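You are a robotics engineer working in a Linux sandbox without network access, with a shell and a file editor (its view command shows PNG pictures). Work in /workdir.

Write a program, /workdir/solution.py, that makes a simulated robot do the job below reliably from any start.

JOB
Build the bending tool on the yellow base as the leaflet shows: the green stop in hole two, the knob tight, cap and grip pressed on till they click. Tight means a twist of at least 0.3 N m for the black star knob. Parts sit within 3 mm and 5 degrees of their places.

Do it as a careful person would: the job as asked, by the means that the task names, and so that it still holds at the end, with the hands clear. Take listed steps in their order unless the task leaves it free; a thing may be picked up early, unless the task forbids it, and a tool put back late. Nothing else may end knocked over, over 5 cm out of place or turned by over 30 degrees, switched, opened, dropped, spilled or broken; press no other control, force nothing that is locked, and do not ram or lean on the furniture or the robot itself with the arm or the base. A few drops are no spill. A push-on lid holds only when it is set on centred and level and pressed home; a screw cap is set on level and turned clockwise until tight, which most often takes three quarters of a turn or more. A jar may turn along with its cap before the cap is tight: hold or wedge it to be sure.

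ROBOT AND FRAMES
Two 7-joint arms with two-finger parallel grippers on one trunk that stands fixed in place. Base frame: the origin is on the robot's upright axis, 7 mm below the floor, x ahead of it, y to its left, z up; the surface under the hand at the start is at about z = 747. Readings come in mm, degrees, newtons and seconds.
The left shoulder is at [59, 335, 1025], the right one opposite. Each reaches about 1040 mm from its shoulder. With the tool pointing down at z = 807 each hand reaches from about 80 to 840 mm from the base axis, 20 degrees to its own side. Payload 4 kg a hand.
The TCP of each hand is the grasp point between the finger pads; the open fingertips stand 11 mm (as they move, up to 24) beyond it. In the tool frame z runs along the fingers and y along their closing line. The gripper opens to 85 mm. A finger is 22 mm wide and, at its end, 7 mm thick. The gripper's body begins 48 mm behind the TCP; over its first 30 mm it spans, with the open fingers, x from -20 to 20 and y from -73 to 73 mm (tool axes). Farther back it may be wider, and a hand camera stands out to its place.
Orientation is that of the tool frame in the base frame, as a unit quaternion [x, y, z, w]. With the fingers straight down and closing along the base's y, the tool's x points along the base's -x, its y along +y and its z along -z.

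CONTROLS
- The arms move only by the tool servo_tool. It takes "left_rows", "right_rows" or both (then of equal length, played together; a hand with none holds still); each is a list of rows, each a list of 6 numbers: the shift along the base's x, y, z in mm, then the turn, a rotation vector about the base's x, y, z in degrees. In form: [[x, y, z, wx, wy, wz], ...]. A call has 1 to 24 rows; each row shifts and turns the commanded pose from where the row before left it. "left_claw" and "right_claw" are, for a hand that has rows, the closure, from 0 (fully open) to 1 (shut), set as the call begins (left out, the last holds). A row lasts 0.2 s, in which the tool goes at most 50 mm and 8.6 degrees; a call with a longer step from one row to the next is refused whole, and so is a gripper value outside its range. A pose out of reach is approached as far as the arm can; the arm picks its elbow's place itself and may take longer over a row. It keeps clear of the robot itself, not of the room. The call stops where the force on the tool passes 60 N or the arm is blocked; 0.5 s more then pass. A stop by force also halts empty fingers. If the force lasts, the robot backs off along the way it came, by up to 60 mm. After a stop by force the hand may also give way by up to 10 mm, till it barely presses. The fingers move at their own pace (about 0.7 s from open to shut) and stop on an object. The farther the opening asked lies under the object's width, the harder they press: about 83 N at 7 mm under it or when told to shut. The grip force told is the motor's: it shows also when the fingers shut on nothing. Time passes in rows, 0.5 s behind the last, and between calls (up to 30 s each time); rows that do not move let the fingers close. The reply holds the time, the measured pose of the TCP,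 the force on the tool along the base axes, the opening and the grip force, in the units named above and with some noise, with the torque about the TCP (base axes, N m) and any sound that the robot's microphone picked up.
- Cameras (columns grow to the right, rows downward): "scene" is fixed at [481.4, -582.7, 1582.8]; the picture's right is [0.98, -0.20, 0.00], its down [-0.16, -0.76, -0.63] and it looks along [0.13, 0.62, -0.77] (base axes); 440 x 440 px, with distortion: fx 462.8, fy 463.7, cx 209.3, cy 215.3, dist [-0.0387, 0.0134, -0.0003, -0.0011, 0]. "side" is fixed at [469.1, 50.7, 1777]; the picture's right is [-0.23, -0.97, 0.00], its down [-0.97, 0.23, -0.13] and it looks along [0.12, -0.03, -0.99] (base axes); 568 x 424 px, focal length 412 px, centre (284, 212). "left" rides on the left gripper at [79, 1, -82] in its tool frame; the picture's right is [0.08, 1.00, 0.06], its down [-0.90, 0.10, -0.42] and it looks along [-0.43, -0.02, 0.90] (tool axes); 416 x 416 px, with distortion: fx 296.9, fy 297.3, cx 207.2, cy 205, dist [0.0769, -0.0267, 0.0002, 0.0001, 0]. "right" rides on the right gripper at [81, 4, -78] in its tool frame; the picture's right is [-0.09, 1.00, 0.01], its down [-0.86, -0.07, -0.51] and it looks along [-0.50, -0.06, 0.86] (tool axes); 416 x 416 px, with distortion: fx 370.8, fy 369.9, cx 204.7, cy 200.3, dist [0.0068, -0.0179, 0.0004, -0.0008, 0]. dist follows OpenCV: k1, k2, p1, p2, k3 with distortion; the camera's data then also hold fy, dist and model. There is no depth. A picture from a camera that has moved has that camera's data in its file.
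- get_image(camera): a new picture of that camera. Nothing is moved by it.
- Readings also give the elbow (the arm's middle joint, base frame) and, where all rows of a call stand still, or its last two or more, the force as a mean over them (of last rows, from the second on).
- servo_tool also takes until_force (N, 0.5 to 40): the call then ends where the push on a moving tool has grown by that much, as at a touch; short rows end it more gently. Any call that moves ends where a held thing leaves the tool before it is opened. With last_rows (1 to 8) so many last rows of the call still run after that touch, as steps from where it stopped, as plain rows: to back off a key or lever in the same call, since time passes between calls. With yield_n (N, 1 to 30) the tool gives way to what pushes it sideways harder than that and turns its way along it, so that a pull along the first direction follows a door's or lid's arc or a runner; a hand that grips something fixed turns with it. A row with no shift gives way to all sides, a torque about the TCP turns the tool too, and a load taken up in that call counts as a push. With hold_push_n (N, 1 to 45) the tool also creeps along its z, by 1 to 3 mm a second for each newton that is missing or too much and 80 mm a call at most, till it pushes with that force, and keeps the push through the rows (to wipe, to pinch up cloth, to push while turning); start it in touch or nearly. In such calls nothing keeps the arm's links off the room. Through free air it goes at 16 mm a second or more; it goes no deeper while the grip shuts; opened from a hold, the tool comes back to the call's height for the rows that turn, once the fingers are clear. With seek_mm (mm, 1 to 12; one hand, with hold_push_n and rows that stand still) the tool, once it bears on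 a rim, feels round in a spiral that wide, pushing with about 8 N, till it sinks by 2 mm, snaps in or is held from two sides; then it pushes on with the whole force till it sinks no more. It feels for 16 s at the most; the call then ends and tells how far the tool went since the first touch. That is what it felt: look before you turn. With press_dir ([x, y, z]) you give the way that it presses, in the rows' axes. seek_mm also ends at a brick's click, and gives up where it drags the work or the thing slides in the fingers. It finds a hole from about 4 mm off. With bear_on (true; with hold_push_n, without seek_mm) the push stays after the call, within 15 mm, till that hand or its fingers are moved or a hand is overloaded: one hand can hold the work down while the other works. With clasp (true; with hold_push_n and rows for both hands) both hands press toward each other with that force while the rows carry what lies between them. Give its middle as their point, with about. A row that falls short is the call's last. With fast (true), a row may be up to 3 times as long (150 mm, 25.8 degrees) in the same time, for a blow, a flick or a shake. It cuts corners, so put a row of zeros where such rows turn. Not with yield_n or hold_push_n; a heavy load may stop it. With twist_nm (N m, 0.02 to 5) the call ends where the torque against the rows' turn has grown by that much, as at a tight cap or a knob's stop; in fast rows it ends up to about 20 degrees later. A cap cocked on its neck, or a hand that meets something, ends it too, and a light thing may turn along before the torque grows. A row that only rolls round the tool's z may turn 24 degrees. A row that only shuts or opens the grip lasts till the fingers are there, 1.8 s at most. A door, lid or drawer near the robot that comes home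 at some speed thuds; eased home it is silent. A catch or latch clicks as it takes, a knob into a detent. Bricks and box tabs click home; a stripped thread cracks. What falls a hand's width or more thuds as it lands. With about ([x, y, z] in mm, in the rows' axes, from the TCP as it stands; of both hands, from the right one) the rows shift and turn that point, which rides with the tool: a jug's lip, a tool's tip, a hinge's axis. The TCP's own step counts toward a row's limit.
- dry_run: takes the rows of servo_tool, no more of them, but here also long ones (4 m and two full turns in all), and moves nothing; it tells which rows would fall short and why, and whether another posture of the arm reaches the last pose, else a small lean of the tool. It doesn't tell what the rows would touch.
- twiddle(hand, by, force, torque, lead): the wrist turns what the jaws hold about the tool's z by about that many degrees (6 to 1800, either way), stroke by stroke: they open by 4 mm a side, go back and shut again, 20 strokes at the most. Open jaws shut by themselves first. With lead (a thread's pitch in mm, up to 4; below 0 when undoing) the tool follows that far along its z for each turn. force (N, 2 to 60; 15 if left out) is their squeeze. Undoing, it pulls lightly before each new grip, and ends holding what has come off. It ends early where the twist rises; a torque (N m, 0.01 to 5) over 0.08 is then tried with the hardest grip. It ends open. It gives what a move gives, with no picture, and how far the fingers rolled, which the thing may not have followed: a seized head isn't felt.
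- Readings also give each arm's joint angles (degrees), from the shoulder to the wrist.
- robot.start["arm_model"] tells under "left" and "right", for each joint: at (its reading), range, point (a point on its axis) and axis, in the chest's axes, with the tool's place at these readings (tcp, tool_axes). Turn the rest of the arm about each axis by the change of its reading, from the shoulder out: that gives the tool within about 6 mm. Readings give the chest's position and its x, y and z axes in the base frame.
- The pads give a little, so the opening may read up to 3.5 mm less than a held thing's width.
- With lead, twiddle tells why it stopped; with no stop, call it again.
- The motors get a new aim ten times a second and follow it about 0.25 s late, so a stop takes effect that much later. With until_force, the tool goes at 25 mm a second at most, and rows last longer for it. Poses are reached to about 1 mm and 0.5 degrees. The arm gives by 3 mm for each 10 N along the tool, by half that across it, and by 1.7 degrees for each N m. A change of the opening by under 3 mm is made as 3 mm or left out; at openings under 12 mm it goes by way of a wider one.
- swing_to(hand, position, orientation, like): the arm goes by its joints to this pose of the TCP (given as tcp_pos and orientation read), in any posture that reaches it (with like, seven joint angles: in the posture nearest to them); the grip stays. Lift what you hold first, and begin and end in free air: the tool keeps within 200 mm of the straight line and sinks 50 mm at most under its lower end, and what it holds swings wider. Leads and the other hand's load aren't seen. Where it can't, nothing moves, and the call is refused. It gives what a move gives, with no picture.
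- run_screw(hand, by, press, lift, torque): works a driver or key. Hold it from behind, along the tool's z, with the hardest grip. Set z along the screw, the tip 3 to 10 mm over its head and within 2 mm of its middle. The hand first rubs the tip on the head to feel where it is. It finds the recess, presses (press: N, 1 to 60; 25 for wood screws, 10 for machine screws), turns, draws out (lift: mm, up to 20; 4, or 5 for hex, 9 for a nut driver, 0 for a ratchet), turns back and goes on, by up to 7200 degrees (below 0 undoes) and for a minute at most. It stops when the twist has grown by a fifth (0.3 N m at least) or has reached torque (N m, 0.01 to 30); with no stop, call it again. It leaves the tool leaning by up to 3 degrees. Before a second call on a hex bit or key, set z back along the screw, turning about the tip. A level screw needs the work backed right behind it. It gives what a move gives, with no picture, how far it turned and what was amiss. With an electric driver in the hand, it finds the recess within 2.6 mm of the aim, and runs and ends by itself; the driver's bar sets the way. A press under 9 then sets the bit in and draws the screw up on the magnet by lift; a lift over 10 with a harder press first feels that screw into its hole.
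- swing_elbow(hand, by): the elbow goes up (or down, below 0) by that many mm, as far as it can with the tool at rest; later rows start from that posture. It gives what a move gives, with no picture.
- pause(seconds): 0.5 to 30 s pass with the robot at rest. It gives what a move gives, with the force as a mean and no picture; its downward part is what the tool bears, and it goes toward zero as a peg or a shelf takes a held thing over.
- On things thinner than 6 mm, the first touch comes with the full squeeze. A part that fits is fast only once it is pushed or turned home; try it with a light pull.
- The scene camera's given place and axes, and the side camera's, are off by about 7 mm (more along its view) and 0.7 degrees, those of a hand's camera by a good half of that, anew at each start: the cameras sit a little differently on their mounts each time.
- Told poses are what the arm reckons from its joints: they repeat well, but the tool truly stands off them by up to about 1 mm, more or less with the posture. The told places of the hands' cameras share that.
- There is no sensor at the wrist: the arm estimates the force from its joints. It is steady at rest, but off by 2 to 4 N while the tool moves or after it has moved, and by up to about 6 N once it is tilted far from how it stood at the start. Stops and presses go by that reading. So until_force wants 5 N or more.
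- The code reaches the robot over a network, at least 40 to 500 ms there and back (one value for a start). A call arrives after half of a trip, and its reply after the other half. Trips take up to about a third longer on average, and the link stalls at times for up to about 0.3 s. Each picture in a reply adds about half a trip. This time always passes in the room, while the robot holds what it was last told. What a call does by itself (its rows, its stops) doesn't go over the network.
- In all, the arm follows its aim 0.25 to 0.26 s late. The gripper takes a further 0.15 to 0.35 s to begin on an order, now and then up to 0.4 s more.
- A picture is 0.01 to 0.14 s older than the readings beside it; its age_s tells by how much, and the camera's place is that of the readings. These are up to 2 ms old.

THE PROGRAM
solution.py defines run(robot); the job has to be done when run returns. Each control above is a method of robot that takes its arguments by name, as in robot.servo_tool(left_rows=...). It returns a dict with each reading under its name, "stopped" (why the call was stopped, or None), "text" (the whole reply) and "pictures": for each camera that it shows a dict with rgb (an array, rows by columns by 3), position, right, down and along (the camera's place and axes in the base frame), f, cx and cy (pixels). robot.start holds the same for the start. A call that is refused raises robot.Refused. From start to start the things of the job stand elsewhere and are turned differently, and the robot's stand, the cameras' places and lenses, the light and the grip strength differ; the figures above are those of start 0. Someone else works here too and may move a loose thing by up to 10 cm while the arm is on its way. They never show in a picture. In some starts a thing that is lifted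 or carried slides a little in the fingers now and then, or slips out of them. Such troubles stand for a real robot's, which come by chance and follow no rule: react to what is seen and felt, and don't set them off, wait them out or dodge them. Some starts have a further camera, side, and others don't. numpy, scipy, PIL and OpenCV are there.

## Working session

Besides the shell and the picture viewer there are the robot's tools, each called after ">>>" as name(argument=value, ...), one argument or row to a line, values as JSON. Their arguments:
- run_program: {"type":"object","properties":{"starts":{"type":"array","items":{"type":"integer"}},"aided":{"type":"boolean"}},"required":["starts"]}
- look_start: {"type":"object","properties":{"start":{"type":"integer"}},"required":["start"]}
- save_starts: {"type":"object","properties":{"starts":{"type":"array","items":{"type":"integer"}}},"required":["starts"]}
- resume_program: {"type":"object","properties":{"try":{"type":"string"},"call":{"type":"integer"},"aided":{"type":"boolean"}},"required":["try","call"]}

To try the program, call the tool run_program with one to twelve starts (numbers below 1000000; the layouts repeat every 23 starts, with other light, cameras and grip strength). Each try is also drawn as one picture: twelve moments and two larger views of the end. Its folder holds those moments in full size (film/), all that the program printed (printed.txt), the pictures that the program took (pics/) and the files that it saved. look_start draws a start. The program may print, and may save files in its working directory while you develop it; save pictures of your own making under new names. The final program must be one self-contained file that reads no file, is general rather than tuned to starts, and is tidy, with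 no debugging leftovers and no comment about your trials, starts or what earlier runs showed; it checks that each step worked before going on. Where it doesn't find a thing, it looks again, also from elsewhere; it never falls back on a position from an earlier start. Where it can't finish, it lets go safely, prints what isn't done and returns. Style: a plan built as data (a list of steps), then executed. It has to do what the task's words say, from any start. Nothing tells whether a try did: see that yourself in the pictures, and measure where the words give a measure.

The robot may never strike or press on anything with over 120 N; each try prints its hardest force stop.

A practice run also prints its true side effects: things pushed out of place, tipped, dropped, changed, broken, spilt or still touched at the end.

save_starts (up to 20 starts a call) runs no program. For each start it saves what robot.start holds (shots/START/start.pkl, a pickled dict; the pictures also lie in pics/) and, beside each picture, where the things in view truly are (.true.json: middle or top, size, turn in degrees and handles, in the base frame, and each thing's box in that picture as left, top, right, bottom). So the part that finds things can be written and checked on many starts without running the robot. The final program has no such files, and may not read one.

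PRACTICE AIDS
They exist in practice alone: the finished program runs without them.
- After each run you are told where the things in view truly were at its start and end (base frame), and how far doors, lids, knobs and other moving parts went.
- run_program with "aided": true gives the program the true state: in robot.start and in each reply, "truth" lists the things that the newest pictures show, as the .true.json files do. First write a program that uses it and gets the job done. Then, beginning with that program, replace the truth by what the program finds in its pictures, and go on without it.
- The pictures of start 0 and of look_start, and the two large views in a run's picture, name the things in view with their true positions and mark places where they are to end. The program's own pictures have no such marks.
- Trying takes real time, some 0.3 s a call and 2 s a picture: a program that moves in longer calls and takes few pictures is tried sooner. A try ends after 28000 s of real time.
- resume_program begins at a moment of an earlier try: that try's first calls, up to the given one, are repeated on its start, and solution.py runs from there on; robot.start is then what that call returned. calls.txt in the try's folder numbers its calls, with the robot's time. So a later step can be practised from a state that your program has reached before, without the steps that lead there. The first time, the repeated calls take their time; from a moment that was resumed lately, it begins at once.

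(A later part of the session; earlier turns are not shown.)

```bash
cd /workdir && cat src/h_plan.py
```

```text
# ---------------------------------------------------------------- choosing holds and routes

HOVER = 110
ANY_SIDE, LEANS = range(0, 360, 15), range(-60, 61, 12)
LOBES, NOTCHES = range(0, 360, 60), range(30, 360, 60)
ASTRIDE, FROM_FOOT = [*range(66, 115, 12), *range(-114, -65, 12)], (132, -132, 144, -144)


class Grasp(NamedTuple):
    """Where a part may be held: its width there, how far above its foot the fingertips stay, the sides
    that the camera may be on (all alike to the part), how the fingers may lean, and how far along it is.
    An endwise grasp has the pads on the ends of a part that lies on its side."""
    width: float
    floor: float
    sides: range = ANY_SIDE
    leans: range = LEANS
    along: float = 0
    cost: float = 0
    endwise: bool = False


def by_the_ends(name):
    return Grasp(SHAPES[name].skin[:, 2].max(), 0, ANY_SIDE, (0, 180), cost=0.5, endwise=True)


GRASPS = {
    'ring': [Grasp(36, 1.4), Grasp(36, 3.5, cost=1)], 'washer': [Grasp(34, 1.4), Grasp(34, 2.8, cost=1)],
    'die': [Grasp(50, 3)], 'pin': [Grasp(12, 19.5)], 'roller': [Grasp(32, 3)],
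    'cap': [Grasp(22, 2.5)], 'grip': [Grasp(26, 32)], 'stop': [Grasp(28, 36)],
    'knob': [Grasp(37.5, 11, NOTCHES), Grasp(41.7, 11, LOBES, cost=1)],
    # The lever tapers, so the pads bear on it with their edges; these go beside its centre of gravity.
    'lever': [Grasp(36.5 - x / 10, 14, (180,), (lean,), 83 + x + np.clip(lean / 3, -4, 4), abs(x) / 8)
              for x in (0, -6, 6) for lean in range(-30, 31, 10)],
}
SPIGOT_GRASPS = [Grasp(12, LEVER_TOP + 3, (side,), range(-24, 49, 8), SPIGOT, 0.8 + abs(abs(side) - 90) / 40)
                 for side in (-115, -90, -65, 65, 90, 115)]
# These don't do for fitting a part; they serve to lay it down elsewhere or another way up.
MAKESHIFT_GRASPS = {
    'die': [Grasp(50, 1, ANY_SIDE, ASTRIDE), by_the_ends('die')],
    'pin': [Grasp(12, 19.5, ANY_SIDE, ASTRIDE), Grasp(12, -4, ANY_SIDE, ASTRIDE)],
    'roller': [Grasp(32, -1, ANY_SIDE, ASTRIDE), by_the_ends('roller')],
    'knob': [Grasp(41.7, 7, LOBES, ASTRIDE), Grasp(37.5, 2.5, NOTCHES, FROM_FOOT),
             Grasp(41.7, 2.5, LOBES, FROM_FOOT, cost=1), by_the_ends('knob')],
    'cap': [Grasp(22, -4, ANY_SIDE, ASTRIDE), Grasp(22, -7.5, ANY_SIDE, FROM_FOOT), by_the_ends('cap')],
    'grip': [Grasp(26, 25, ANY_SIDE, ASTRIDE), Grasp(26, 20, ANY_SIDE, FROM_FOOT), by_the_ends('grip')],
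    'stop': [Grasp(28, 28, ANY_SIDE, ASTRIDE), Grasp(28, 28, ANY_SIDE, FROM_FOOT), by_the_ends('stop')],
    'lever': [Grasp(36.5, 14, (0,), range(0, 31, 10), 80), *SPIGOT_GRASPS],
}


class Transfer(NamedTuple):
    """How a part gets to a target: hold is the tool's pose in the part's frame."""
    cost: float = np.inf
    side: str = ''
    width: float = 0
    hold: Pose = None
    target: Pose = None


def gripper_boxes(width, spare):
    """One side of the gripper as boxes: x, y and z ranges, the radius of the edges, the least gap to keep."""
    inner, outer, tip = width / 2, min(width / 2 + spare, WIDE_OPEN / 2), fingertip(width)
    return np.array([(-11, 11, inner, outer + 6.5, tip - 38, tip, 3.2, 1.2),
                     (-9, 9, inner, outer + 13, tip - 50, tip - 6, 2, 1.5),
                     (-19.5, 19.5, inner - 3, outer + 33, tip - 62, tip - 40, 6, 2.5),
                     (-20, 20, 9, 71, -105, tip - 60, 10, 3),
                     (-20, 20, -40, 40, -105, -51, 2, 3),
                     (-45, 45, -45, 45, -380, -85, 44, 8),
                     (-55, -30, -18, 18, -118, -82, 2, 6),
                     (40, 100, -18, 18, -118, -76, 2, 6),
                     (35, 80, -47, 47, -162, -143, 2, 8)])


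class Room:
    """The bench and the things on it, as something to keep clear of."""

    def __init__(self, bodies, bench):
        self.points, self.bench = np.vstack([body.skin for body in bodies]), bench
        self.tree = cKDTree(self.points)

    def gaps(self, tool, width, spare=0):
        """For each box of the gripper: its gap to the things, its height over the bench, the least allowed."""
        boxes = gripper_boxes(width, spare)
        low, high, radius, least = boxes[:, 0:6:2], boxes[:, 1:6:2], boxes[:, 6], boxes[:, 7]
        middle, half = (low + high) / 2, (high - low) / 2 - radius[:, None]
        bottom = np.minimum(tool(middle), tool(middle * [1, -1, 1]))[:, 2] - half @ np.abs(tool.R[2]) - radius
        points = self.points[self.points[:, 2] > bottom.min() + (1 if spare else -40)]
        x, y, z = tool.inv()(points).T
        near = np.c_[x, np.abs(y), z][(np.abs(x - 20) < 115) & (np.abs(y) < 105) & (z < 60)]
        gaps = norm(np.maximum(np.abs(near[:, None] - middle) - half, 0)).min(0, initial=200) - radius
        return gaps, bottom - self.bench, least

    def crowding(self, tool, width):
        """0 if the opened gripper comes down to this pose with room to spare, infinite if it can't."""
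        worst = 0
        for lift in (0, 20, 40):
            gaps, heights, least = self.gaps(tool.shifted(lift * UP), width, FINGER_GAP)
            if (np.minimum(gaps, heights + 1) < least).any():
                return np.inf
            worst = max(worst, np.sum((least / gaps) ** 2))
        return worst

    def leeway(self, hand, tool):
        """The least gap around the hand and its load at this pose."""
        leeway = np.min(self.gaps(tool, hand.opening)[:2])
        if hand.load:
            skin = hand.carried(tool).skin[::7]
            leeway = min(leeway, self.tree.query(skin, distance_upper_bound=40)[0].min(), skin[:, 2].min() - self.bench)
        return leeway


def cheapest(options, further_cost, limit=np.inf):
    """The best of the (cost, option) pairs under the limit; the further cost is reckoned only where it can matter."""
    best = limit, None
    for cost, option in sorted(options, key=lambda pair: pair[0]):
        if cost < best[0]:
            best = min(best, (cost + further_cost(option), option), key=lambda pair: pair[0])
    return best


def hold_pose(part, grasp, lean, side):
    """The tool in the part's frame, with as much of the pads on the part as its floor and the bench allow."""
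    if grasp.endwise:
        axes = tool_axes(side, 90) @ turn((90 + lean) * UP)
        return Pose(part.scale * part.shape.middle + (5.5 - fingertip(grasp.width * part.scale)) * axes[:, 2], axes)
    sin, cos = np.abs(heading(lean)[1::-1])
    tip = part.scale * (grasp.along * X + grasp.floor * UP) + (4 + 7 * sin) * UP
    beyond, tilt = min(5, abs(lean) / 3) * cos, angle_between(part.pose.axis, UP)
    if 37 < tilt < 143:
        beyond = min(12, part.pose(tip)[2] - part.bottom - 2) - 4 - 7 * abs(heading(abs(lean) - tilt)[1])
    axes = tool_axes(side, lean)
    return Pose(tip + np.sign(lean) * beyond * heading(side) - (fingertip(grasp.width * part.scale) - 4) * axes[:, 2], axes)


def effort(arm, tool, rise, shunned):
    """How hard it is for the arm to come down to this pose; poses like those that have failed count extra."""
    lean, skew = angle_between(tool.axis, -UP), abs(tool.R[2, 1])
    grazing = max(0, angle_between(tool.R @ [-80, 0, 95], -UP) - 50)
    failures = sum(np.exp(-(norm(turn_vector(tool.R @ pose.R.T)) / 20) ** 2 - (norm(tool.p - pose.p) / 40) ** 2)
                   for side, pose in shunned if side == arm)
    strains = strain(arm, tool), strain(arm, tool.shifted(rise * UP))
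    reaching = sum(strains) / 2 + (max(0, max(strains) - 0.7) / 0.2) ** 2
    return reaching + (lean / 55) ** 2 + (grazing / 40) ** 2 + 3 * skew + failures


def burden(arm, tool, weight):
    """What it costs to hold this weight at this pose; far out, the shoulder may be too weak for it."""
    return max(0, (moment(arm, tool, weight) - 31) / 2) ** 2


def plan_transfer(room, part, targets, rise, grasps, shunned, weight=0, sequel=lambda target: 0):
    """The easiest way to take the part from where it lies to one of the targets in one hold; sequel gives
    the cost of going on from there."""
    def cost(pose, side, height, load):
        return effort(arm, pose @ holds[side], height, shunned) + (heavy and burden(arm, pose @ holds[side], load))

    def crowding(pose, side):
        return room.crowding(pose @ holds[side], width)

    def carrying(target):
        tipping = lean * (1 - np.cos(np.radians(wrap(target.yaw - part.pose.yaw) / 2)))
        return heavy * (tipping / 10) ** 2

    best, heavy, sequel = Transfer(), part.name == 'lever', functools.cache(sequel)
    for arm, grasp in itertools.product(SIDES, grasps):
        width = grasp.width * part.scale
        for lean in sorted(grasp.leans, key=abs):
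            holds = {side: hold_pose(part, grasp, lean, side) for side in grasp.sides}
            taking, first = cheapest([(grasp.cost + cost(part.pose, side, HOVER + 30 * heavy, weight), side) for side in holds],
                                     lambda side: crowding(part.pose, side), best.cost)
            if first is not None:
                total, end = cheapest([(taking + carrying(target) + cost(target, side, rise, max(weight, 12)), (target, side))
                                       for target in targets for side in holds],
                                      lambda end: crowding(*end) + sequel(end[0]), best.cost)
                if end:
                    best = Transfer(total, arm, width, holds[first], end[0] @ Pose(R=turn((end[1] - first) * UP)))
    return best


def free_turns(room, lever):
    """The angles by which the fitted lever can swing without meeting anything."""
    def clear(angle):
        skin = lever.at(lever.pose.turned(angle * UP, lever.pose.p)).skin[lever.shape.skin[:, 0] > 32]
        return room.tree.query(skin[::3], distance_upper_bound=5)[0].min() > 4

    sweeps = [list(itertools.takewhile(clear, range(5 * sign, 130 * sign, 5 * sign))) for sign in (1, -1)]
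    return sorted((angle for sweep in sweeps for angle in sweep[:-1]), key=abs)


def plan_push(room, lever, depth, shunned):
    """The arm and the pose for pushing the lever this far down by its heel, with the fingers shut."""
    options = []
    for arm, side, lean in itertools.product(SIDES, (0, 180), (8, 16, 24, 32)):
        axes = tool_axes(lever.pose.yaw + side, -lean if side else lean)
        tool = Pose(lever.point(HEEL) - 2 * lever.pose.R[:, 0] - fingertip(0) * axes[:, 2], axes)
        options.append((effort(arm, tool, 60, shunned), (arm, tool)))
    return cheapest(options, lambda option: room.crowding(option[1].shifted(-depth * UP), 0))[1]


def helix(tool, centre, angle):
    """Poses, a row apart, that follow the knob along its thread by this angle, clockwise if positive."""
    return [tool.turned(-part * UP, centre).shifted(-PITCH * part / 360 * UP)
            for part in np.linspace(0, angle, int(abs(angle) / 7.6) + 2)]


def plan_stroke(room, knob, shunned):
    """The arm, the first pose and the angle of the handiest stroke on the knob."""
    grasp, options = GRASPS['knob'][0], []
    for arm, lean, side, angle in itertools.product(SIDES, (0, 8, 16, 24), grasp.sides, (60, 120, 180)):
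        start = knob.pose @ hold_pose(knob, grasp, lean, side)
        hardest = max(effort(arm, tool, 40, shunned) for tool in helix(start, knob.pose.p, angle)[::2])
        options.append((hardest + 72 / angle + lean / 30, (arm, start, angle)))
    return cheapest(options, lambda option: max(room.crowding(tool, grasp.width * knob.scale + 5)
                                                for tool in helix(option[1], knob.pose.p, option[2])[::2]))[1]


def drawn_in(arm, tool, rise, pull):
    return tool.shifted(rise * UP + pull * unit((SHOULDERS[arm] - tool.p) * [1, 1, 0]))


def plan_route(room, hand, goal):
    """Poses to pass on the way to the goal: straight there, or higher up and nearer to the shoulder."""
    def trouble(route):
        poses = [pose for a, b in zip([hand.aim] + route, route) for pose in way(hand.side, a, b, 20)[1:]]
        return sum(20 * ramp(room.leeway(hand, pose), 25, 0) ** 3 + ramp(strain(hand.side, pose), 0.7, 1.3) ** 2
                   for pose in poses)

    routes = [(0, [goal])]
    for rise, pull in itertools.product((30, 70, 130, 200), (0, 60, 150)):
        level = min(hand.aim.p[2], goal.p[2]) + rise
        first, last = (drawn_in(hand.side, pose, max(level - pose.p[2], rise - 70, 0), pull) for pose in (hand.aim, goal))
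        upright = Pose([450, (first.p[1] + last.p[1]) / 2, room.bench + 240], tool_axes(0))
        cost = 0.2 + (rise + pull) / 300
        routes += [(cost, [first, last, goal]), (cost + 0.7, [first, upright, last, goal])]
    return cheapest(routes, trouble)[1]


def plan_view(room, hand, spot, distance, earlier):
    """A pose from which the hand's camera sees the spot, and from another side than the earlier views did."""
    options = []
    for facing, lean, extra in itertools.product(ANY_SIDE, range(-15, 46, 15), (0, 60, 130)):
        axes = tool_axes(facing, lean)
        ray = axes @ hand.camera.mount.R @ unit([0, -0.1, 1])
        tool = Pose(spot - (distance + extra) * ray - axes @ hand.camera.mount.p, axes)
        likeness = sum(np.exp(-(angle_between(ray, spot - view.pose.p) / 25) ** 2)
                       + np.exp(-(wrap(facing - view.tool.yaw) / 50) ** 2) for view in earlier)
        if tool.p[2] > room.bench + 125:
            options.append((strain(hand.side, tool) + 2 * likeness + extra / 100
                            + norm(turn_vector(axes @ hand.aim.R.T)) / 400, tool))
    return cheapest(options, lambda tool: 0 if room.leeway(hand, tool) > 25 else np.inf)[1]
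```

```bash
cd /workdir && sed -n 1,380p src/i_job.py
```

```text
# ---------------------------------------------------------------- the job

class Step(NamedTuple):
    """A part, the thing that carries it, and its seat on that thing. entry is how far above the seat it
    meets its post or hole, lip where the fit gets close, proud where the hand leaves it; from there it
    slides home or the finish takes it there."""
    part: str
    on: str
    seat: np.ndarray
    entry: float
    lip: float
    proud: float = 0
    finish: str = ''


PLAN = [
    Step('ring', 'base', 20 * UP, entry=74.5, lip=54, proud=8),
    Step('lever', 'base', 28 * UP, entry=66.5, lip=46),
    Step('lever', 'base', 28 * UP, entry=66.5, lip=46, finish='align'),
    Step('die', 'base', 50 * UP, entry=44.5, lip=24),
    Step('washer', 'base', 74 * UP, entry=20.5, lip=20.5),
    Step('knob', 'base', 80 * UP, entry=14.5, lip=14.5, proud=8.3, finish='screw'),
    Step('pin', 'lever', ROLLER_SEAT * X + 8 * UP, entry=14, lip=14),
    Step('roller', 'lever', ROLLER_SEAT * X + 25 * UP, entry=30, lip=20.5),
    Step('cap', 'lever', ROLLER_SEAT * X + 46 * UP, entry=9, lip=9, proud=1.3, finish='press'),
    Step('grip', 'lever', SPIGOT * X + LEVER_TOP * UP, entry=40, lip=40, proud=1.3, finish='press'),
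    Step('stop', 'base', HOLES[2] + 6 * UP, entry=14, lip=14),
    Step('lever', 'base', 28 * UP, entry=66.5, lip=46, finish='straighten'),
]
STEPS = {step.part: step for step in reversed(PLAN)}
ROUGH_BENCH = 742
TIGHT = 0.55
LEVER_DROOP = 0.9
POKES = [radius * heading(angle) for radius, count in ((0, 1), (0.9, 5), (1.8, 9), (2.8, 12))
         for angle in np.arange(count) * 360 / count]


class Job:
    """The two hands and what they know of the bench."""

    def __init__(self, robot):
        self.hands = {side: Hand(robot, side) for side in SIDES}
        self.hand = self.hands['left']
        self.things, self.lost, self.done, self.shunned = {}, {}, [], []
        self.clutter, self.strayed, self.lever_weight = None, set(), 6.5

    @property
    def base(self):
        return self.things['base']

    def others(self, *names):
        return [body for name, body in self.things.items() if name not in names]

    def room(self, *without):
        return Room(self.others(*without), self.base.pose.p[2])

    def seat(self, step, lift=0.0):
        carrier = self.things[step.on] if step.on in ('base', *self.done) else self.seated(STEPS[step.on])
        return Pose(carrier.point(step.seat + lift * UP), carrier.pose.R)

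    def seated(self, step, lift=0.0):
        return Body(step.part, self.seat(step, lift), self.base.scale)

    def height_on_seat(self, step):
        """How far above its seat the part is thought to be; infinite if it is elsewhere."""
        part = self.things.get(step.part)
        offset = self.seat(step).inv()(part.pose.p) if part else np.full(3, np.inf)
        return offset[2] if norm(offset[:2]) < 5 else np.inf

    def entered(self, step):
        return self.height_on_seat(step) < (step.lip - 2) * self.base.scale

    # ------------------------------------------------------------ getting about

    def travel(self, goal):
        for pose in plan_route(self.room(), self.hand, goal) if self.things else [goal]:
            self.hand.go(pose, 20 if self.hand.load else 45)

    def above(self, tool):
        """The lowest pose over this one in which the hand and its load are clear of everything."""
        room = self.room()
        poses = [tool.shifted(rise * UP) for rise in range(45, HOVER + 11, 15)]
        return next((pose for pose in poses if room.leeway(self.hand, pose) > 20), poses[-1])

    def park(self):
        self.travel(self.hand.parking)
        self.hand.unwind()

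    def use(self, side):
        """Changes to this hand, parking the other."""
        if side != self.hand.side:
            self.park()
            self.hand = self.hands[side]
        return self.hand

    # ------------------------------------------------------------ looking

    def survey(self, shift=0):
        """Views of the whole work area from above."""
        views, stations = [], [(550, 8), (620, 28), (800, 28)]
        for side in sorted(SIDES, key=lambda side: side != self.hand.side):
            hand = self.use(side)
            hand.open_to(WIDE_OPEN)
            for y, order in ((450, 1), (270, -1), (90, 1)):
                for x, lean in stations[::order]:
                    eye = np.array([x, y * SIDES[side] + 30 + shift, ROUGH_BENCH + 395])
                    axes = tool_axes(0, lean - abs(shift) / 6)
                    self.travel(Pose(eye - axes @ hand.camera.mount.p, axes))
                    views.append(hand.look())
        return views

    def look_at(self, spot, distances, side=None):
        """Views of the spot from different sides."""
        hand, views = self.use(side or self.hand.side), []
        hand.open_to(WIDE_OPEN)
        for distance in distances:
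            pose = plan_view(self.room(), hand, spot, distance, views)
            if pose:
                self.travel(pose)
                views.append(hand.look())
        return views

    def nearest_side(self, spot):
        return min(SIDES, key=lambda side: abs(spot[1] - 335 * SIDES[side]) - 150 * (side == self.hand.side))

    def take_stock(self, shift):
        """Measures the base, and with it the cameras; then finds all the rest."""
        self.use('right')
        views = self.survey(shift)
        spot = spot_base(views, ROUGH_BENCH + PLATE)
        foot = Pose(spot - PLATE * UP, turn(-90 * UP))
        self.things = {'base': Body('base', foot, 1.0), 'leaflet': Body('leaflet', foot @ Pose(140 * Y, turn(60 * X)), 1.0)}
        close = [view for side in (self.hand.side, *set(SIDES) - {self.hand.side})
                 for view in self.look_at(spot, (330, 270, 270, 250), side)]
        base = measure_base(spot, views + close)
        if not base:
            raise Setback('the yellow base was not found')
        self.things = {'base': base, 'leaflet': find_leaflet(views, base)}
        self.things.update(find_things(USUAL_WAYS, views + close, base, self.others()))
        self.clutter = (edginess(views, base.pose.p[2]) > 0.3) & ~ndimage.binary_dilation(cells_under(self.others()), iterations=12)
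        log('base', base.pose.p, base.pose.yaw, base.scale, *[f"{n} {getattr(b, 'score', 0):.2f}" for n, b in self.things.items()])  # DEV
        keep('stock', self, views + close)  # DEV

    def search(self, name):
        """Looks for a part that is lost: near where it was last, then all over the bench."""
        spot, step = self.lost.pop(name, None), STEPS[name]
        looks = [lambda shift=shift: self.survey(shift) for shift in (25, -40)]
        if (spot is None or norm((spot - self.seated(step).middle)[:2]) < 40) and self.inspect(step) < np.inf:
            return
        self.lost.pop(name, None)
        if spot is not None:
            spot = np.r_[spot[:2], self.base.pose.p[2]]
            looks.insert(0, lambda: self.look_at(spot, (360, 330, 330, 300)))
        for look in looks:
            views = look()
            keep('search_' + name, self, views)  # DEV
            found = find_things({name: all_ways(name)}, views, self.base, self.others(), fallen=True)
            if found:
                log('found', name, found[name].pose.p, angle_between(found[name].pose.axis, UP), found[name].score, off(found[name]))  # DEV
                self.strayed.add(name)
                return self.things.update(found)
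        raise Setback(f'the {name} was not found')

    def lose(self, name):
        self.lost[name] = self.things.pop(name).middle

    def level_under(self, part):
        """The height of the bench, or of the base or the holder's board if the part is on that."""
        boards = [self.base] + [body for body in self.others() if body.name == 'holder' and part.name != 'pin']
        return self.base.pose.p[2] + sum(board.shape.solids[0].z1 * board.scale for board in boards
                                         if board.shape.solids[0].covers(board.local(part.middle)[:2]))

    def locate(self, name):
        """Takes a close look at a loose part, searching for it if it isn't where it was."""
        for _ in range(3):
            if name not in self.things:
                self.search(name)
            if self.height_on_seat(STEPS[name]) < np.inf:
                return
            strayed = name in self.strayed
            views = self.look_at(self.things[name].middle, (300, 270, 270) if name == 'lever' else (230,) * (2 + 2 * strayed))
            part, share = fit_loose(self.things[name], views, self.others(name) if strayed else ())
            log('locate', name, part.pose.p, part.pose.p - self.things[name].pose.p, angle_between(part.pose.axis, UP), share, edge_scores(part, views), off(part))  # DEV
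            keep('locate_' + name, self, views, part)  # DEV
            if share > 0.4:
                sunk = self.level_under(part) - part.bottom
                self.things[name] = part.at(part.pose.shifted(sunk * UP * (-1.5 < sunk < 4 and name != 'lever')))
                return
            self.lose(name)
        raise Setback(f'the {name} could not be made out')

    def follow_lever(self, views, angle=0, shift=np.zeros(3)):
        """Measures how the fitted lever is turned on the post, from a guess at the angle; shift is how far
        off the views show the base. Tells whether the views show the lever well enough."""
        lever = self.things['lever']
        blinds = self.others('lever', 'leaflet') + ([self.hand.carried()] if self.hand.load else [])
        guess = lever.at(lever.pose.turned(angle * UP, lever.pose.p).shifted(shift))
        seen, share = fit(guess, views, (0.1, 0.1, 0.1), (0, 0, 5), blinds, (12, 6, 4, 2.5), Pose(guess.pose.p))
        plain = share > 0.4 and max(view.sees(seen) for view in views) > 0.3
        log('   lever', angle, wrap(seen.pose.yaw - self.base.pose.yaw), seen.pose.p - guess.pose.p, share, plain, off(seen))  # DEV
        keep('follow', self, views, seen)  # DEV
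        if plain:
            self.turn_lever(seen.pose.yaw - lever.pose.yaw)
        return plain

    def measure_lever(self):
        """Looks at the fitted lever; gives how far it is turned from where it should point."""
        for distances in ((300, 270), (360, 330, 300)):
            views = self.look_at(self.things['lever'].middle, distances)
            if self.follow_lever(views, reddest_turn(self.things['lever'], views)):
                return wrap(self.things['lever'].pose.yaw - self.base.pose.yaw)
        raise Setback('the lever cannot be made out on its post')

    def turn_lever(self, angle):
        """Notes that the fitted lever has turned, with all that is on it."""
        riders = [step.part for step in PLAN if step.on == 'lever' and self.height_on_seat(step) < np.inf]
        for name in ['lever', *riders]:
            self.things[name] = self.things[name].at(self.things[name].pose.turned(angle * UP, self.base.pose.p))

    def inspect(self, step):
        """Looks at the seat; gives how far above it the part is, infinite if it isn't there."""
        name = step.part
        views = self.look_at(self.seated(step).middle, (330, 300, 270) if name == 'lever' else (240, 240, 240))
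        if step.on in self.done:
            self.follow_lever(views, reddest_turn(self.things['lever'], views))
        part = self.seated(step)
        seen, share = fit_on_seat(part, step.entry * part.scale, views, self.others(name, 'leaflet'))
        if name == 'lever' and share < 0.55:
            seen, share = max((seen, share), fit_hanging(self.base, views), key=lambda pair: pair[1])
        log('inspect', name, seen.pose.p - part.pose.p, wrap(seen.pose.yaw - self.base.pose.yaw), angle_between(seen.pose.axis, UP), share, off(seen))  # DEV
        keep('inspect_' + name, self, views, seen)  # DEV
        self.things[name] = seen
        height = self.height_on_seat(step) if share > 0.4 else np.inf
        if height == np.inf:
            self.lose(name)
        elif height < 2.5:
            droop = Pose(0.3 * UP, turn(wrap(seen.pose.yaw - part.pose.yaw) * UP) @ turn(LEVER_DROOP * Y * (name == 'lever')))
            self.things[name] = part.at(part.pose @ droop)
        return height

    # ------------------------------------------------------------ handling

    def take_hold(self, name, transfer):
        """Comes down on the part, keeping it in sight, and shuts the fingers on it."""
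        hand, part = self.use(transfer.side), self.things[name]
        self.shunned.append((hand.side, part.pose @ transfer.hold))
        self.travel((part.pose @ transfer.hold).shifted(HOVER * UP))
        hand.open_to(transfer.width + 2 * FINGER_GAP)
        yaw = 2 * (name in ('lever', 'knob') or abs(part.pose.axis[2]) < 0.9)
        for lift, reaches in ((45, (12, 7, 4, 2.5)), (15, (6, 4, 2.5))):
            hand.go((part.pose @ transfer.hold).shifted(lift * UP), 5, until_force=12)
            view = hand.look()
            seen, share = fit(part, [view], (3, 3, 0), (0, 0, yaw), self.others(name), reaches, Pose(part.middle))
            log('   track', lift, seen.pose.p - part.pose.p, wrap(seen.pose.yaw - part.pose.yaw), share, off(seen))  # DEV
            keep('track_' + name, self, [view], seen)  # DEV
            if share < 0.3:
                self.lose(name)
                raise Setback(f'the {name} is no longer where it was')
            self.things[name] = part = seen
        short = hand.lower(part.pose @ transfer.hold)
        if short > 2.5:
            raise Setback(f'the fingers met something on their way to the {name}')
        hand.open_to(transfer.width - 6 if name == 'grip' else 0)
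        view = hand.look()
        if not 0.7 * transfer.width < hand.opening < transfer.width + 3:
            raise Setback(f'the fingers did not close on the {name}')
        seen, share = fit(part, [view], (2, 2, 0), (0, 0, yaw), self.others(name), frame=Pose(part.middle))
        log('   shut', short, hand.opening, transfer.width, hand.reading('grip_force'), seen.pose.p - part.pose.p, share, off(seen))  # DEV
        keep('shut_' + name, self, [view], seen)  # DEV
        hand.load = self.things.pop(name).at(view.tool.inv() @ seen.pose)
        hand.bias, hand.last_seen, hand.sounds = seen.pose.inv() @ fit_held(seen, view, 3)[0].pose, view.tool, ''
        self.shunned.pop()

    def lift(self):
        """Lifts the load clear. Where the shoulder can't raise it, it is first drawn a little nearer."""
        hand, start = self.hand, self.hand.aim
        for pull in (0, 20, 40, 55):
            hand.move(drawn_in(hand.side, start, 25, pull), 4.6, until_force=25)
            if hand.tool.p[2] > start.p[2] + 17 or hand.touched:
                break
            log('HEAVY', pull, hand.tool.p - start.p, hand.reading('ft_force'))  # DEV
        if hand.touched:
            raise Setback(f'the {hand.load.name} does not come free')
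        hand.go(self.above(hand.aim.shifted(-25 * UP)), 4.6, until_force=20)
        hand.aim = hand.tool

    def pick(self, name, transfer):
        self.take_hold(name, transfer)
        self.lift()
        self.check_hold(self.hand.look())
        self.lever_weight = max(self.lever_weight, 1 - self.hand.reading('ft_force')[2])

    def check_hold(self, view):
        """Sees whether the load still sits in the fingers as it did. A small slide is allowed for; that of
        a round part is taken to be up or down, unless the hand has been tipped over meanwhile."""
        hand, across = self.hand, view.sightline.R[:, 0]
        held = hand.carried(view.tool)
        seen, share = fit_held(held, view)
        pose, limit = seen.pose @ hand.bias.inv(), 9
        slide = norm(held.at(pose).middle - held.middle) / 2
        if held.name != 'lever':
            slide = (pose.p - held.pose.p) @ across
            pose = held.pose.shifted(slide / across[2] * UP)
            limit *= abs(across[2]) * (angle_between(view.tool.R[2], hand.last_seen.R[2]) < 25)
        log('   hold', slide, hand.bias.p, share, hand.opening, hand.reading('ft_force')[2], off(held, view.tool.R))  # DEV
        keep('hold_' + held.name, self, [view], seen)  # DEV
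        hand.last_seen = view.tool
        if share < 0.2 or not hand.laden or abs(slide) > max(1.2, limit):
            raise Setback(f'the {held.name} has slipped in the fingers')
        if abs(slide) > 1.2:
            log('   SLID', off(held.at(pose), view.tool.R))  # DEV
            hand.load = held.at(view.tool.inv() @ pose)

    def free_places(self, part, lying):
        """Some poses for the part on the bare bench, clear of the things and of the finished tool."""
        name, places, lever = part.name, [], self.seated(STEPS['lever'])
        askew = wrap(self.things['lever'].pose.yaw - lever.pose.yaw) if 'lever' in self.done else 0
        halfway = lever.at(lever.pose.turned(askew / 2 * UP, lever.pose.p))
        taken = cells_under([*self.others(name), *map(self.seated, PLAN), halfway])
        space = CELL * np.minimum(ndimage.distance_transform_edt(~taken), ndimage.distance_transform_edt(~self.clutter) + 10)
        spots = [self.base.pose([x, y, 0]) for x in range(-300, 301, 30) for y in range(-250, 81, 30)]
        tilt, yaws, wanted = 0, ONCE, 20
        if name == 'lever':
            tilt, yaws, wanted = LYING[name], range(0, 360, 20), 250
        elif lying and name in LYING:
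            tilt, yaws, wanted = LYING[name], range(0, 360, 30), 50
        for spot, yaw in itertools.product(sorted(spots, key=lambda spot: norm(spot - part.middle)), yaws):
            place = laid(name, part.scale, tilt, yaw, spot)
            cells = np.rint((place.skin[::9, :2] - AREA[0, 0]) / CELL).astype(int)
            if self.base.pose.inv()(place.skin)[:, 1].min() > -290 and cells.min() >= 0 and space[tuple(cells.T)].min() > 40:
                places.append(place.pose)
        return list(np.random.default_rng(len(self.shunned)).permutation(places)[:wanted])

    def plan_fitting(self, step, part):
        """How to take the part to its seat once the steps before this one are done."""
        earlier = list(itertools.takewhile(lambda other: other is not step, PLAN))
        bodies = self.others(step.part, *(other.part for other in earlier)) + [self.seated(other) for other in earlier]
        room, seat = Room(bodies, self.base.pose.p[2]), self.seat(step, step.proud)
        turns = free_turns(room, self.seated(step)) if step.part == 'lever' else []
        targets = {seat: 0} | {seat.turned(angle * UP, seat.p): 1 + abs(angle) / 100 for angle in turns if angle % 15 == 0}
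        return plan_transfer(room, part, targets, step.entry + 25, GRASPS[step.part], self.shunned, self.lever_weight, targets.get)

    def plan_aside(self, step):
        """How to lay the part down where it is in nobody's way and can be fitted from, or else stood up."""
        def sequel(place):
            moved = part.at(place)
            if not tumbled(moved):
                return self.plan_fitting(step, moved).cost
            upright = Pose([*moved.middle[:2], room.bench])
            return 2 + plan_transfer(room, moved, [upright], HOVER, grasps, self.shunned).cost

        part, room = self.things[step.part], self.room(step.part)
        grasps = GRASPS[part.name] + MAKESHIFT_GRASPS.get(part.name, [])
        ways = {part.name == 'grip', part.name == 'grip' or tumbled(part) and part.name in LYING}
        places = [place for lying in ways for place in self.free_places(part, lying)]
        return plan_transfer(room, part, places, HOVER, grasps, self.shunned, self.lever_weight,
                             lambda place: sequel(place) + norm(place.p - part.pose.p) / 1000)

    def set_aside(self, step, needed=False):
        """Lays the part down elsewhere, if that is needed, if it has tumbled, or if that makes fitting it much easier."""
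        for _ in range(3):
            part = self.things[step.part]
            direct = np.inf if needed or tumbled(part) else self.plan_fitting(step, part).cost
            transfer = self.plan_aside(step) if direct > 2.2 else Transfer()
            if transfer.cost + 0.8 >= direct:
                break
            log('aside', step.part, direct, describe(transfer, part))  # DEV
            self.pick(step.part, transfer)
            self.put_down(transfer.target)
            self.locate(step.part)
            needed = False
            if not tumbled(self.things[step.part]):
                break
        if needed:
            raise Setback(f'the {step.part} is in the way and cannot be set aside')

    def put_down(self, target):
        hand, goal = self.hand, target @ self.hand.load.pose.inv()
```

```bash
cd /workdir && sed -n 380,720p src/i_job.py
```

```text
        hand, goal = self.hand, target @ self.hand.load.pose.inv()
        self.travel(goal.shifted(HOVER * UP))
        hand.go(goal.shifted(20 * UP), 5, until_force=12)
        if hand.lower(goal.shifted(-3 * UP)) > 12:
            raise Setback(f'something is in the way of putting the {hand.load.name} down')
        self.release()

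    def release(self):
        """Lets go of the load, if any, and draws the hand up."""
        hand = self.hand
        if hand.load:
            self.things[hand.load.name] = hand.carried()
        hand.let_go()
        hand.go(self.above(hand.aim), 5, until_force=20)

    # ------------------------------------------------------------ fitting

    def sight(self, step, spin):
        """Looks at the load over its seat; gives the tool's pose for having it rest there."""
        hand = self.hand
        view = hand.look()
        self.check_hold(view)
        seen, share = fit(self.base, [view], (1, 1, 1), others=self.others('base', 'leaflet') + [hand.carried()])
        shift = seen.pose.p - self.base.pose.p
        log('   sight', shift, share, view.sees(self.base))  # DEV
        shift *= view.sees(self.base) > 0.35 and share > 0.3 and norm(shift) < 3
        if step.on == 'lever':
            self.follow_lever([view], 0, shift)
        return self.seat(step, step.proud).shifted(shift) @ spin @ hand.load.pose.inv()

    def insert(self, step, target):
        """Lowers the load onto its seat."""
        hand, spin = self.hand, self.seat(step, step.proud).inv() @ target
        entry, lip = (np.array([step.entry, step.lip]) - step.proud) * self.base.scale
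        goal = target @ hand.load.pose.inv()
        self.shunned.append((hand.side, goal))
        self.travel(goal.shifted((entry + 25) * UP))
        for height in (entry + 12, entry + 6, lip + 4):
            goal = self.sight(step, spin)
            if not hand.move(goal.shifted(height * target.axis), 3, until_force=8):
                break
            log('   hover', (hand.tool.p - hand.aim.p) @ self.base.pose.R, turn_vector(hand.tool.R @ hand.aim.R.T))  # DEV
            hand.allow_for_sag()
        if step.part == 'lever':
            goal = self.start_lever(goal @ hand.load.pose, lip)
        if step.part == 'grip':
            goal = self.feel_down(goal, target.axis, entry - 14, 7)
            hand.open_to(0)
            hand.lower(goal.shifted(-3 * target.axis), force=12)
        else:
            self.feel_down(goal, target.axis, 0, max(min(8, 0.6 * entry), lip - 12))
        self.shunned.pop()

    def tipping(self):
        """How far the lever seems to have tipped between the pads, hub up."""
        view = self.hand.look()
        held = self.hand.carried(view.tool)
        seen, _ = fit_held(held, view, 0)
        keep('tipping', self, [view], seen)  # DEV
        return turn_vector(held.pose.R.T @ seen.pose.R)[1]

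    def start_lever(self, target, lip):
        """Gets the lever's bore over the shoulder of the post; gives the tool's pose for having it rest on its seat.
        Where the bore catches, the lever tips before any force is felt, so this goes by sight."""
        hand, level = self.hand, self.tipping()
        for poke in POKES[:15]:
            goal = target.shifted(0.4 * target.R[:, 0] + 0.7 * poke) @ hand.load.pose.inv()
            for depth in (-5, 5, 12):
                hand.move(goal.shifted((lip - depth) * UP), 2, until_force=10)
                tipped = self.tipping() - level
                log('   dip', poke, depth, tipped, (hand.tool.p - goal.p) @ target.R, hand.reading('ft_force'), off(hand.carried()))  # DEV
                if abs(tipped) > 1.3:
                    break
            else:
                return goal
            hand.load = hand.load.at(hand.load.pose.turned(tipped * hand.load.pose.R[:, 1], hand.load.point(BALANCE)))
            if abs(tipped) > 8 or angle_between(hand.load.pose.axis, -UP) > 35:
                break
        raise Setback('the lever would not go onto the post')

    def feel_down(self, goal, axis, height, slack):
        """Gets down along the axis to this height over the goal, feeling about for the way in where the load
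        is held up; gives the goal as it was felt to be."""
        hand = self.hand
        for count, poke in enumerate(POKES):
            if count:
                hand.move(hand.aim.shifted(2 * UP), 10)
                hand.move(goal.shifted(poke + (hand.aim.p[2] - goal.p[2]) * axis), 10)
            short = hand.lower(goal.shifted(poke + (height - 3) * axis), force=min(8 + count, 14)) - 3
            log('   poke', count, short, hand.tool.p - goal.p, hand.reading('ft_force'))  # DEV
            if short < slack:
                return goal.shifted(poke)
        raise Setback(f'the {hand.load.name} would not go down onto its seat')

    def hold_in_place(self, name, angle=0):
        """Takes hold of a part that is on the tool, such that the hand can follow it round the post by this angle."""
        part, grasps = self.things[name], SPIGOT_GRASPS if name == 'lever' else GRASPS[name]
        transfer = plan_transfer(self.room(name), part, [part.pose.turned(angle * UP, self.base.pose.p)], 0, grasps, self.shunned)
        if not transfer.side:
            raise Setback(f'neither hand can take hold of the {name}')
        log('in place', name, describe(transfer, part))  # DEV
        self.take_hold(name, transfer)

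    def push_heel(self, depth):
        """Pushes the lever down behind the post, which frees its bore from the load of its long end."""
        plan = plan_push(self.room('lever'), self.things['lever'], depth, self.shunned)
        if not plan:
            raise Setback('neither hand can push the lever down')
        hand, tool = self.use(plan[0]), plan[1]
        self.travel(tool.shifted(60 * UP))
        hand.open_to(0)
        hand.go(tool.shifted(10 * UP), 5, until_force=12)
        short = hand.lower(tool.shifted(-(depth + 12) * UP), force=40)
        log('   heel', depth, short - 12, hand.tool.p - tool.p, hand.reading('ft_force'), plan[0], tool.yaw, angle_between(tool.axis, -UP))  # DEV

    def settle(self, step):
        """Sees that the part is on its seat, pushing it down if it has stuck on the way."""
        for _ in range(3):
            height = self.inspect(step)
            if height < 2.5:
                return
            if not self.entered(step):
                break
            if step.part == 'lever':
                self.push_heel(height)
            else:
                self.hold_in_place(step.part)
                self.hand.lower(self.hand.aim.shifted((step.proud - height - 5) * UP), force=25)
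            self.release()
        raise Setback(f'the {step.part} does not sit on its seat')

    def press(self, step):
        """Presses the part harder and harder until it clicks."""
        if not self.hand.load:
            self.hold_in_place(step.part)
            self.hand.open_to(0)
        hand = self.hand
        for force in (12, 22, 30, 36, 41, 45):
            if 'snap' not in hand.sounds:
                hand.push_down(force)
                log('   press', force, hand.tool.p, hand.reading('ft_force'), hand.sounds.split())  # DEV
        for _ in range(4):
            if 'snap' not in hand.sounds:
                hand.send([[0, 0, -1, 0, 0, 0]])
                log('   press+', hand.tool.p, hand.reading('ft_force'), hand.sounds.split())  # DEV
        hand.push_down(1)
        self.release()
        if 'snap' not in hand.sounds:
            raise Setback(f'the {step.part} did not click')

    def screw(self, step):
        """Turns the knob down its thread, stroke by stroke, until it is tight."""
        if self.hand.load:
            self.release()
        travel = self.inspect(step)
        plan = self.entered(step) and plan_stroke(self.room('knob'), self.things['knob'], self.shunned)
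        if not plan:
            raise Setback('the knob does not sit where a hand can turn it')
        hand, (start, stroke), centre = self.use(plan[0]), plan[1:], self.things['knob'].pose.p
        log('   stroke', plan[0], stroke, start.yaw, angle_between(start.axis, -UP))  # DEV
        width = GRASPS['knob'][0].width * self.base.scale
        self.travel(start.shifted(40 * UP))
        idle = hand.twist(12)
        for turned in range(0, 9 * 360, stroke):
            hand.open_to(width + 5 + 2 * FINGER_GAP)
            if turned:
                hand.send(rows_along(helix(hand.tool, centre, -stroke)))
                hand.aim = hand.tool
            hand.go(start.shifted(-min(PITCH * turned / 360, travel) * UP), 4, until_force=10)
            hand.open_to(0)
            log('   shut', hand.tool.p - start.p, hand.opening, hand.reading('ft_force'))  # DEV
            if abs(hand.opening - width - 1) > 5:
                raise Setback('the fingers did not close on the knob')
            if self.tighten(centre, stroke, idle):
                hand.open_to(width + 5)
                return self.release()
        raise Setback('the knob did not get tight')

    def tighten(self, centre, stroke, idle):
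        """Makes one stroke, little by little once the knob resists. Tells whether it has come tight: the twist
        shows it, or the star stands against the hardest grip and forces the fingers apart."""
        hand, start, twists, narrowest = self.hand, self.hand.tool, [0, 0], self.hand.opening
        for _ in range(40):
            left = stroke - (wrap(start.yaw - hand.tool.yaw - 90) + 90)
            narrowest = min(narrowest, hand.opening)
            if max(twists[-2:]) > 0.2 or hand.opening > narrowest + 1:
                hand.send(rows_along(helix(hand.tool, centre, 4)))
                twists.append(hand.twist() - idle)
                log('   twist', left, twists[-1], hand.tool.p - start.p, hand.opening, hand.reading('ft_force'))  # DEV
            elif left < 2 or hand.send(rows_along(helix(hand.tool, centre, left)), twist_nm=0.45):
                break
            else:
                twists.append(0.45)
            if min(twists[-2:]) > TIGHT or hand.opening > narrowest + 2.3:
                return True
        return False

    def swing_lever(self, angle):
        """Turns the fitted lever by its grip, or by its spigot while that is bare."""
        name = 'grip' if self.height_on_seat(STEPS['grip']) < np.inf else 'lever'
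        handle = self.things[name]
        self.hold_in_place(name, angle)
        hand, start = self.hand, self.hand.aim
        self.things[name], hand.load = handle, None
        for part in np.linspace(0, angle, int(abs(angle) / 8) + 2)[1:]:
            hand.go(start.turned(part * UP, self.base.pose.p), 4, until_force=15)
        self.turn_lever(angle)
        self.release()

    def align(self, step, tolerances=(6, 6, 6, 6, 6)):
        """Swings the lever until it points about as in the leaflet."""
        for tolerance in tolerances:
            askew = self.measure_lever()
            log('askew', askew)  # DEV
            if abs(askew) < tolerance:
                return
            self.swing_lever(np.clip(-askew, -62, 62))
        raise Setback(f'the {step.part} does not point as it should')

    def straighten(self, step):
        self.align(step, (0.5, 0.6, 0.8, 1.0))

    def uncover(self, step):
        """Swings the lever off a part that it shuts in, sets the part aside and swings the lever back."""
        def frees(angle):
            self.turn_lever(angle)
            transfer = self.plan_aside(step)
            self.turn_lever(-angle)
            return bool(transfer.side)

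        self.measure_lever()
        turns = free_turns(self.room(*self.done), self.things['lever'])
        angle = next((angle for angle in turns if abs(angle) in (30, 45, 60) and frees(angle)), 0)
        log('uncover', angle)  # DEV
        if angle:
            self.swing_lever(angle)
            self.locate(step.part)
            self.set_aside(step, needed=True)
            self.align(STEPS['lever'])

    def make_way(self):
        """Sets aside the loose parts that the lever would meet or shut in."""
        outline = cKDTree(self.seated(STEPS['lever']).skin[:, :2])
        for later in PLAN:
            if later.part in self.things and later.part not in ('lever', *self.done):
                if outline.query(self.things[later.part].skin[:, :2])[0].min() < 100:
                    self.locate(later.part)
                    self.set_aside(later, needed=outline.query(self.things[later.part].skin[:, :2])[0].min() < 8)

    def bring(self, step):
        """Takes the part from where it lies to its seat."""
        if step.part == 'lever':
            self.make_way()
        if step.on == 'lever':
            self.align(STEPS['lever'])
        self.locate(step.part)
        self.set_aside(step)
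        transfer = self.plan_fitting(step, self.things[step.part])
        if not transfer.side and 'lever' in self.done:
            self.uncover(step)
            transfer = self.plan_fitting(step, self.things[step.part])
        if not transfer.side:
            raise Setback(f'neither hand can take the {step.part} to its seat')
        log('fit', step.part, describe(transfer, self.things[step.part]))  # DEV
        self.pick(step.part, transfer)
        self.insert(step, transfer.target)

    def carry_out(self, step):
        mark(self, step)  # DEV
        for name in [*self.lost, step.part]:
            if name not in self.things:
                self.search(name)
        if not self.entered(step):
            self.bring(step)
        if step.finish:
            getattr(self, step.finish)(step)
        elif self.hand.load:
            self.release()
        if step.part not in self.done:
            self.settle(step)
        self.done.append(step.part)

    def lay_down_load(self):
        hand, room = self.hand, self.room()
        hold = hand.load.pose.inv()
        places = self.free_places(hand.carried(), angle_between(hold.axis, -UP) > 40)
        targets = [place @ Pose(R=turn(spin * UP)) for place in places for spin in (ONCE if hand.load.name == 'lever' else ANY_SIDE)]
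        _, target = cheapest([(effort(hand.side, target @ hold, HOVER, self.shunned) + norm(target.p - hand.aim.p) / 500, target)
                              for target in targets],
                             lambda target: room.crowding((target @ hold).shifted(5 * UP), hand.opening))
        if not target:
            raise Setback(f'there is no place to lay the {hand.load.name} down')
        self.lift()
        self.put_down(target)

    def recover(self):
        """After a setback: gets the hand empty and clear."""
        hand = self.hand
        hand.rest()
        hand.aim = hand.tool
        if hand.laden:
            self.attempt(self.lay_down_load)
        if hand.laden:
            self.attempt(hand.lower, hand.aim.shifted((self.base.pose.p[2] - hand.aim.p[2]) * UP))
        elif hand.load:
            self.lost[hand.load.name], hand.load = hand.carried().middle, None
        self.attempt(self.release)
        self.attempt(self.travel, hand.parking)
        self.attempt(hand.unwind)

    def attempt(self, action, *arguments):
        """Tells whether the action went through; prints why if it didn't."""
        try:
            action(*arguments)
        except Exception as setback:
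            print(setback)
            log('SETBACK', setback, '' if isinstance(setback, Setback) else traceback.format_exc())  # DEV
            return False
        return True

    def insist(self, action, *arguments):
        for _ in range(8):
            if self.attempt(action, *arguments):
                return True
            self.recover()
        return False


def run(robot):
    job = Job(robot)
    if any(job.attempt(job.take_stock, shift) for shift in (0, 50, -50)):
        for step in PLAN:
            if not job.insist(job.carry_out, step):
                break
    job.attempt(job.park)
    undone = [f'{step.finish or "fit"} the {step.part}' for step in PLAN[len(job.done):]]
    print('Not done: ' + ', '.join(undone) if undone else 'The bending tool is built.')
```

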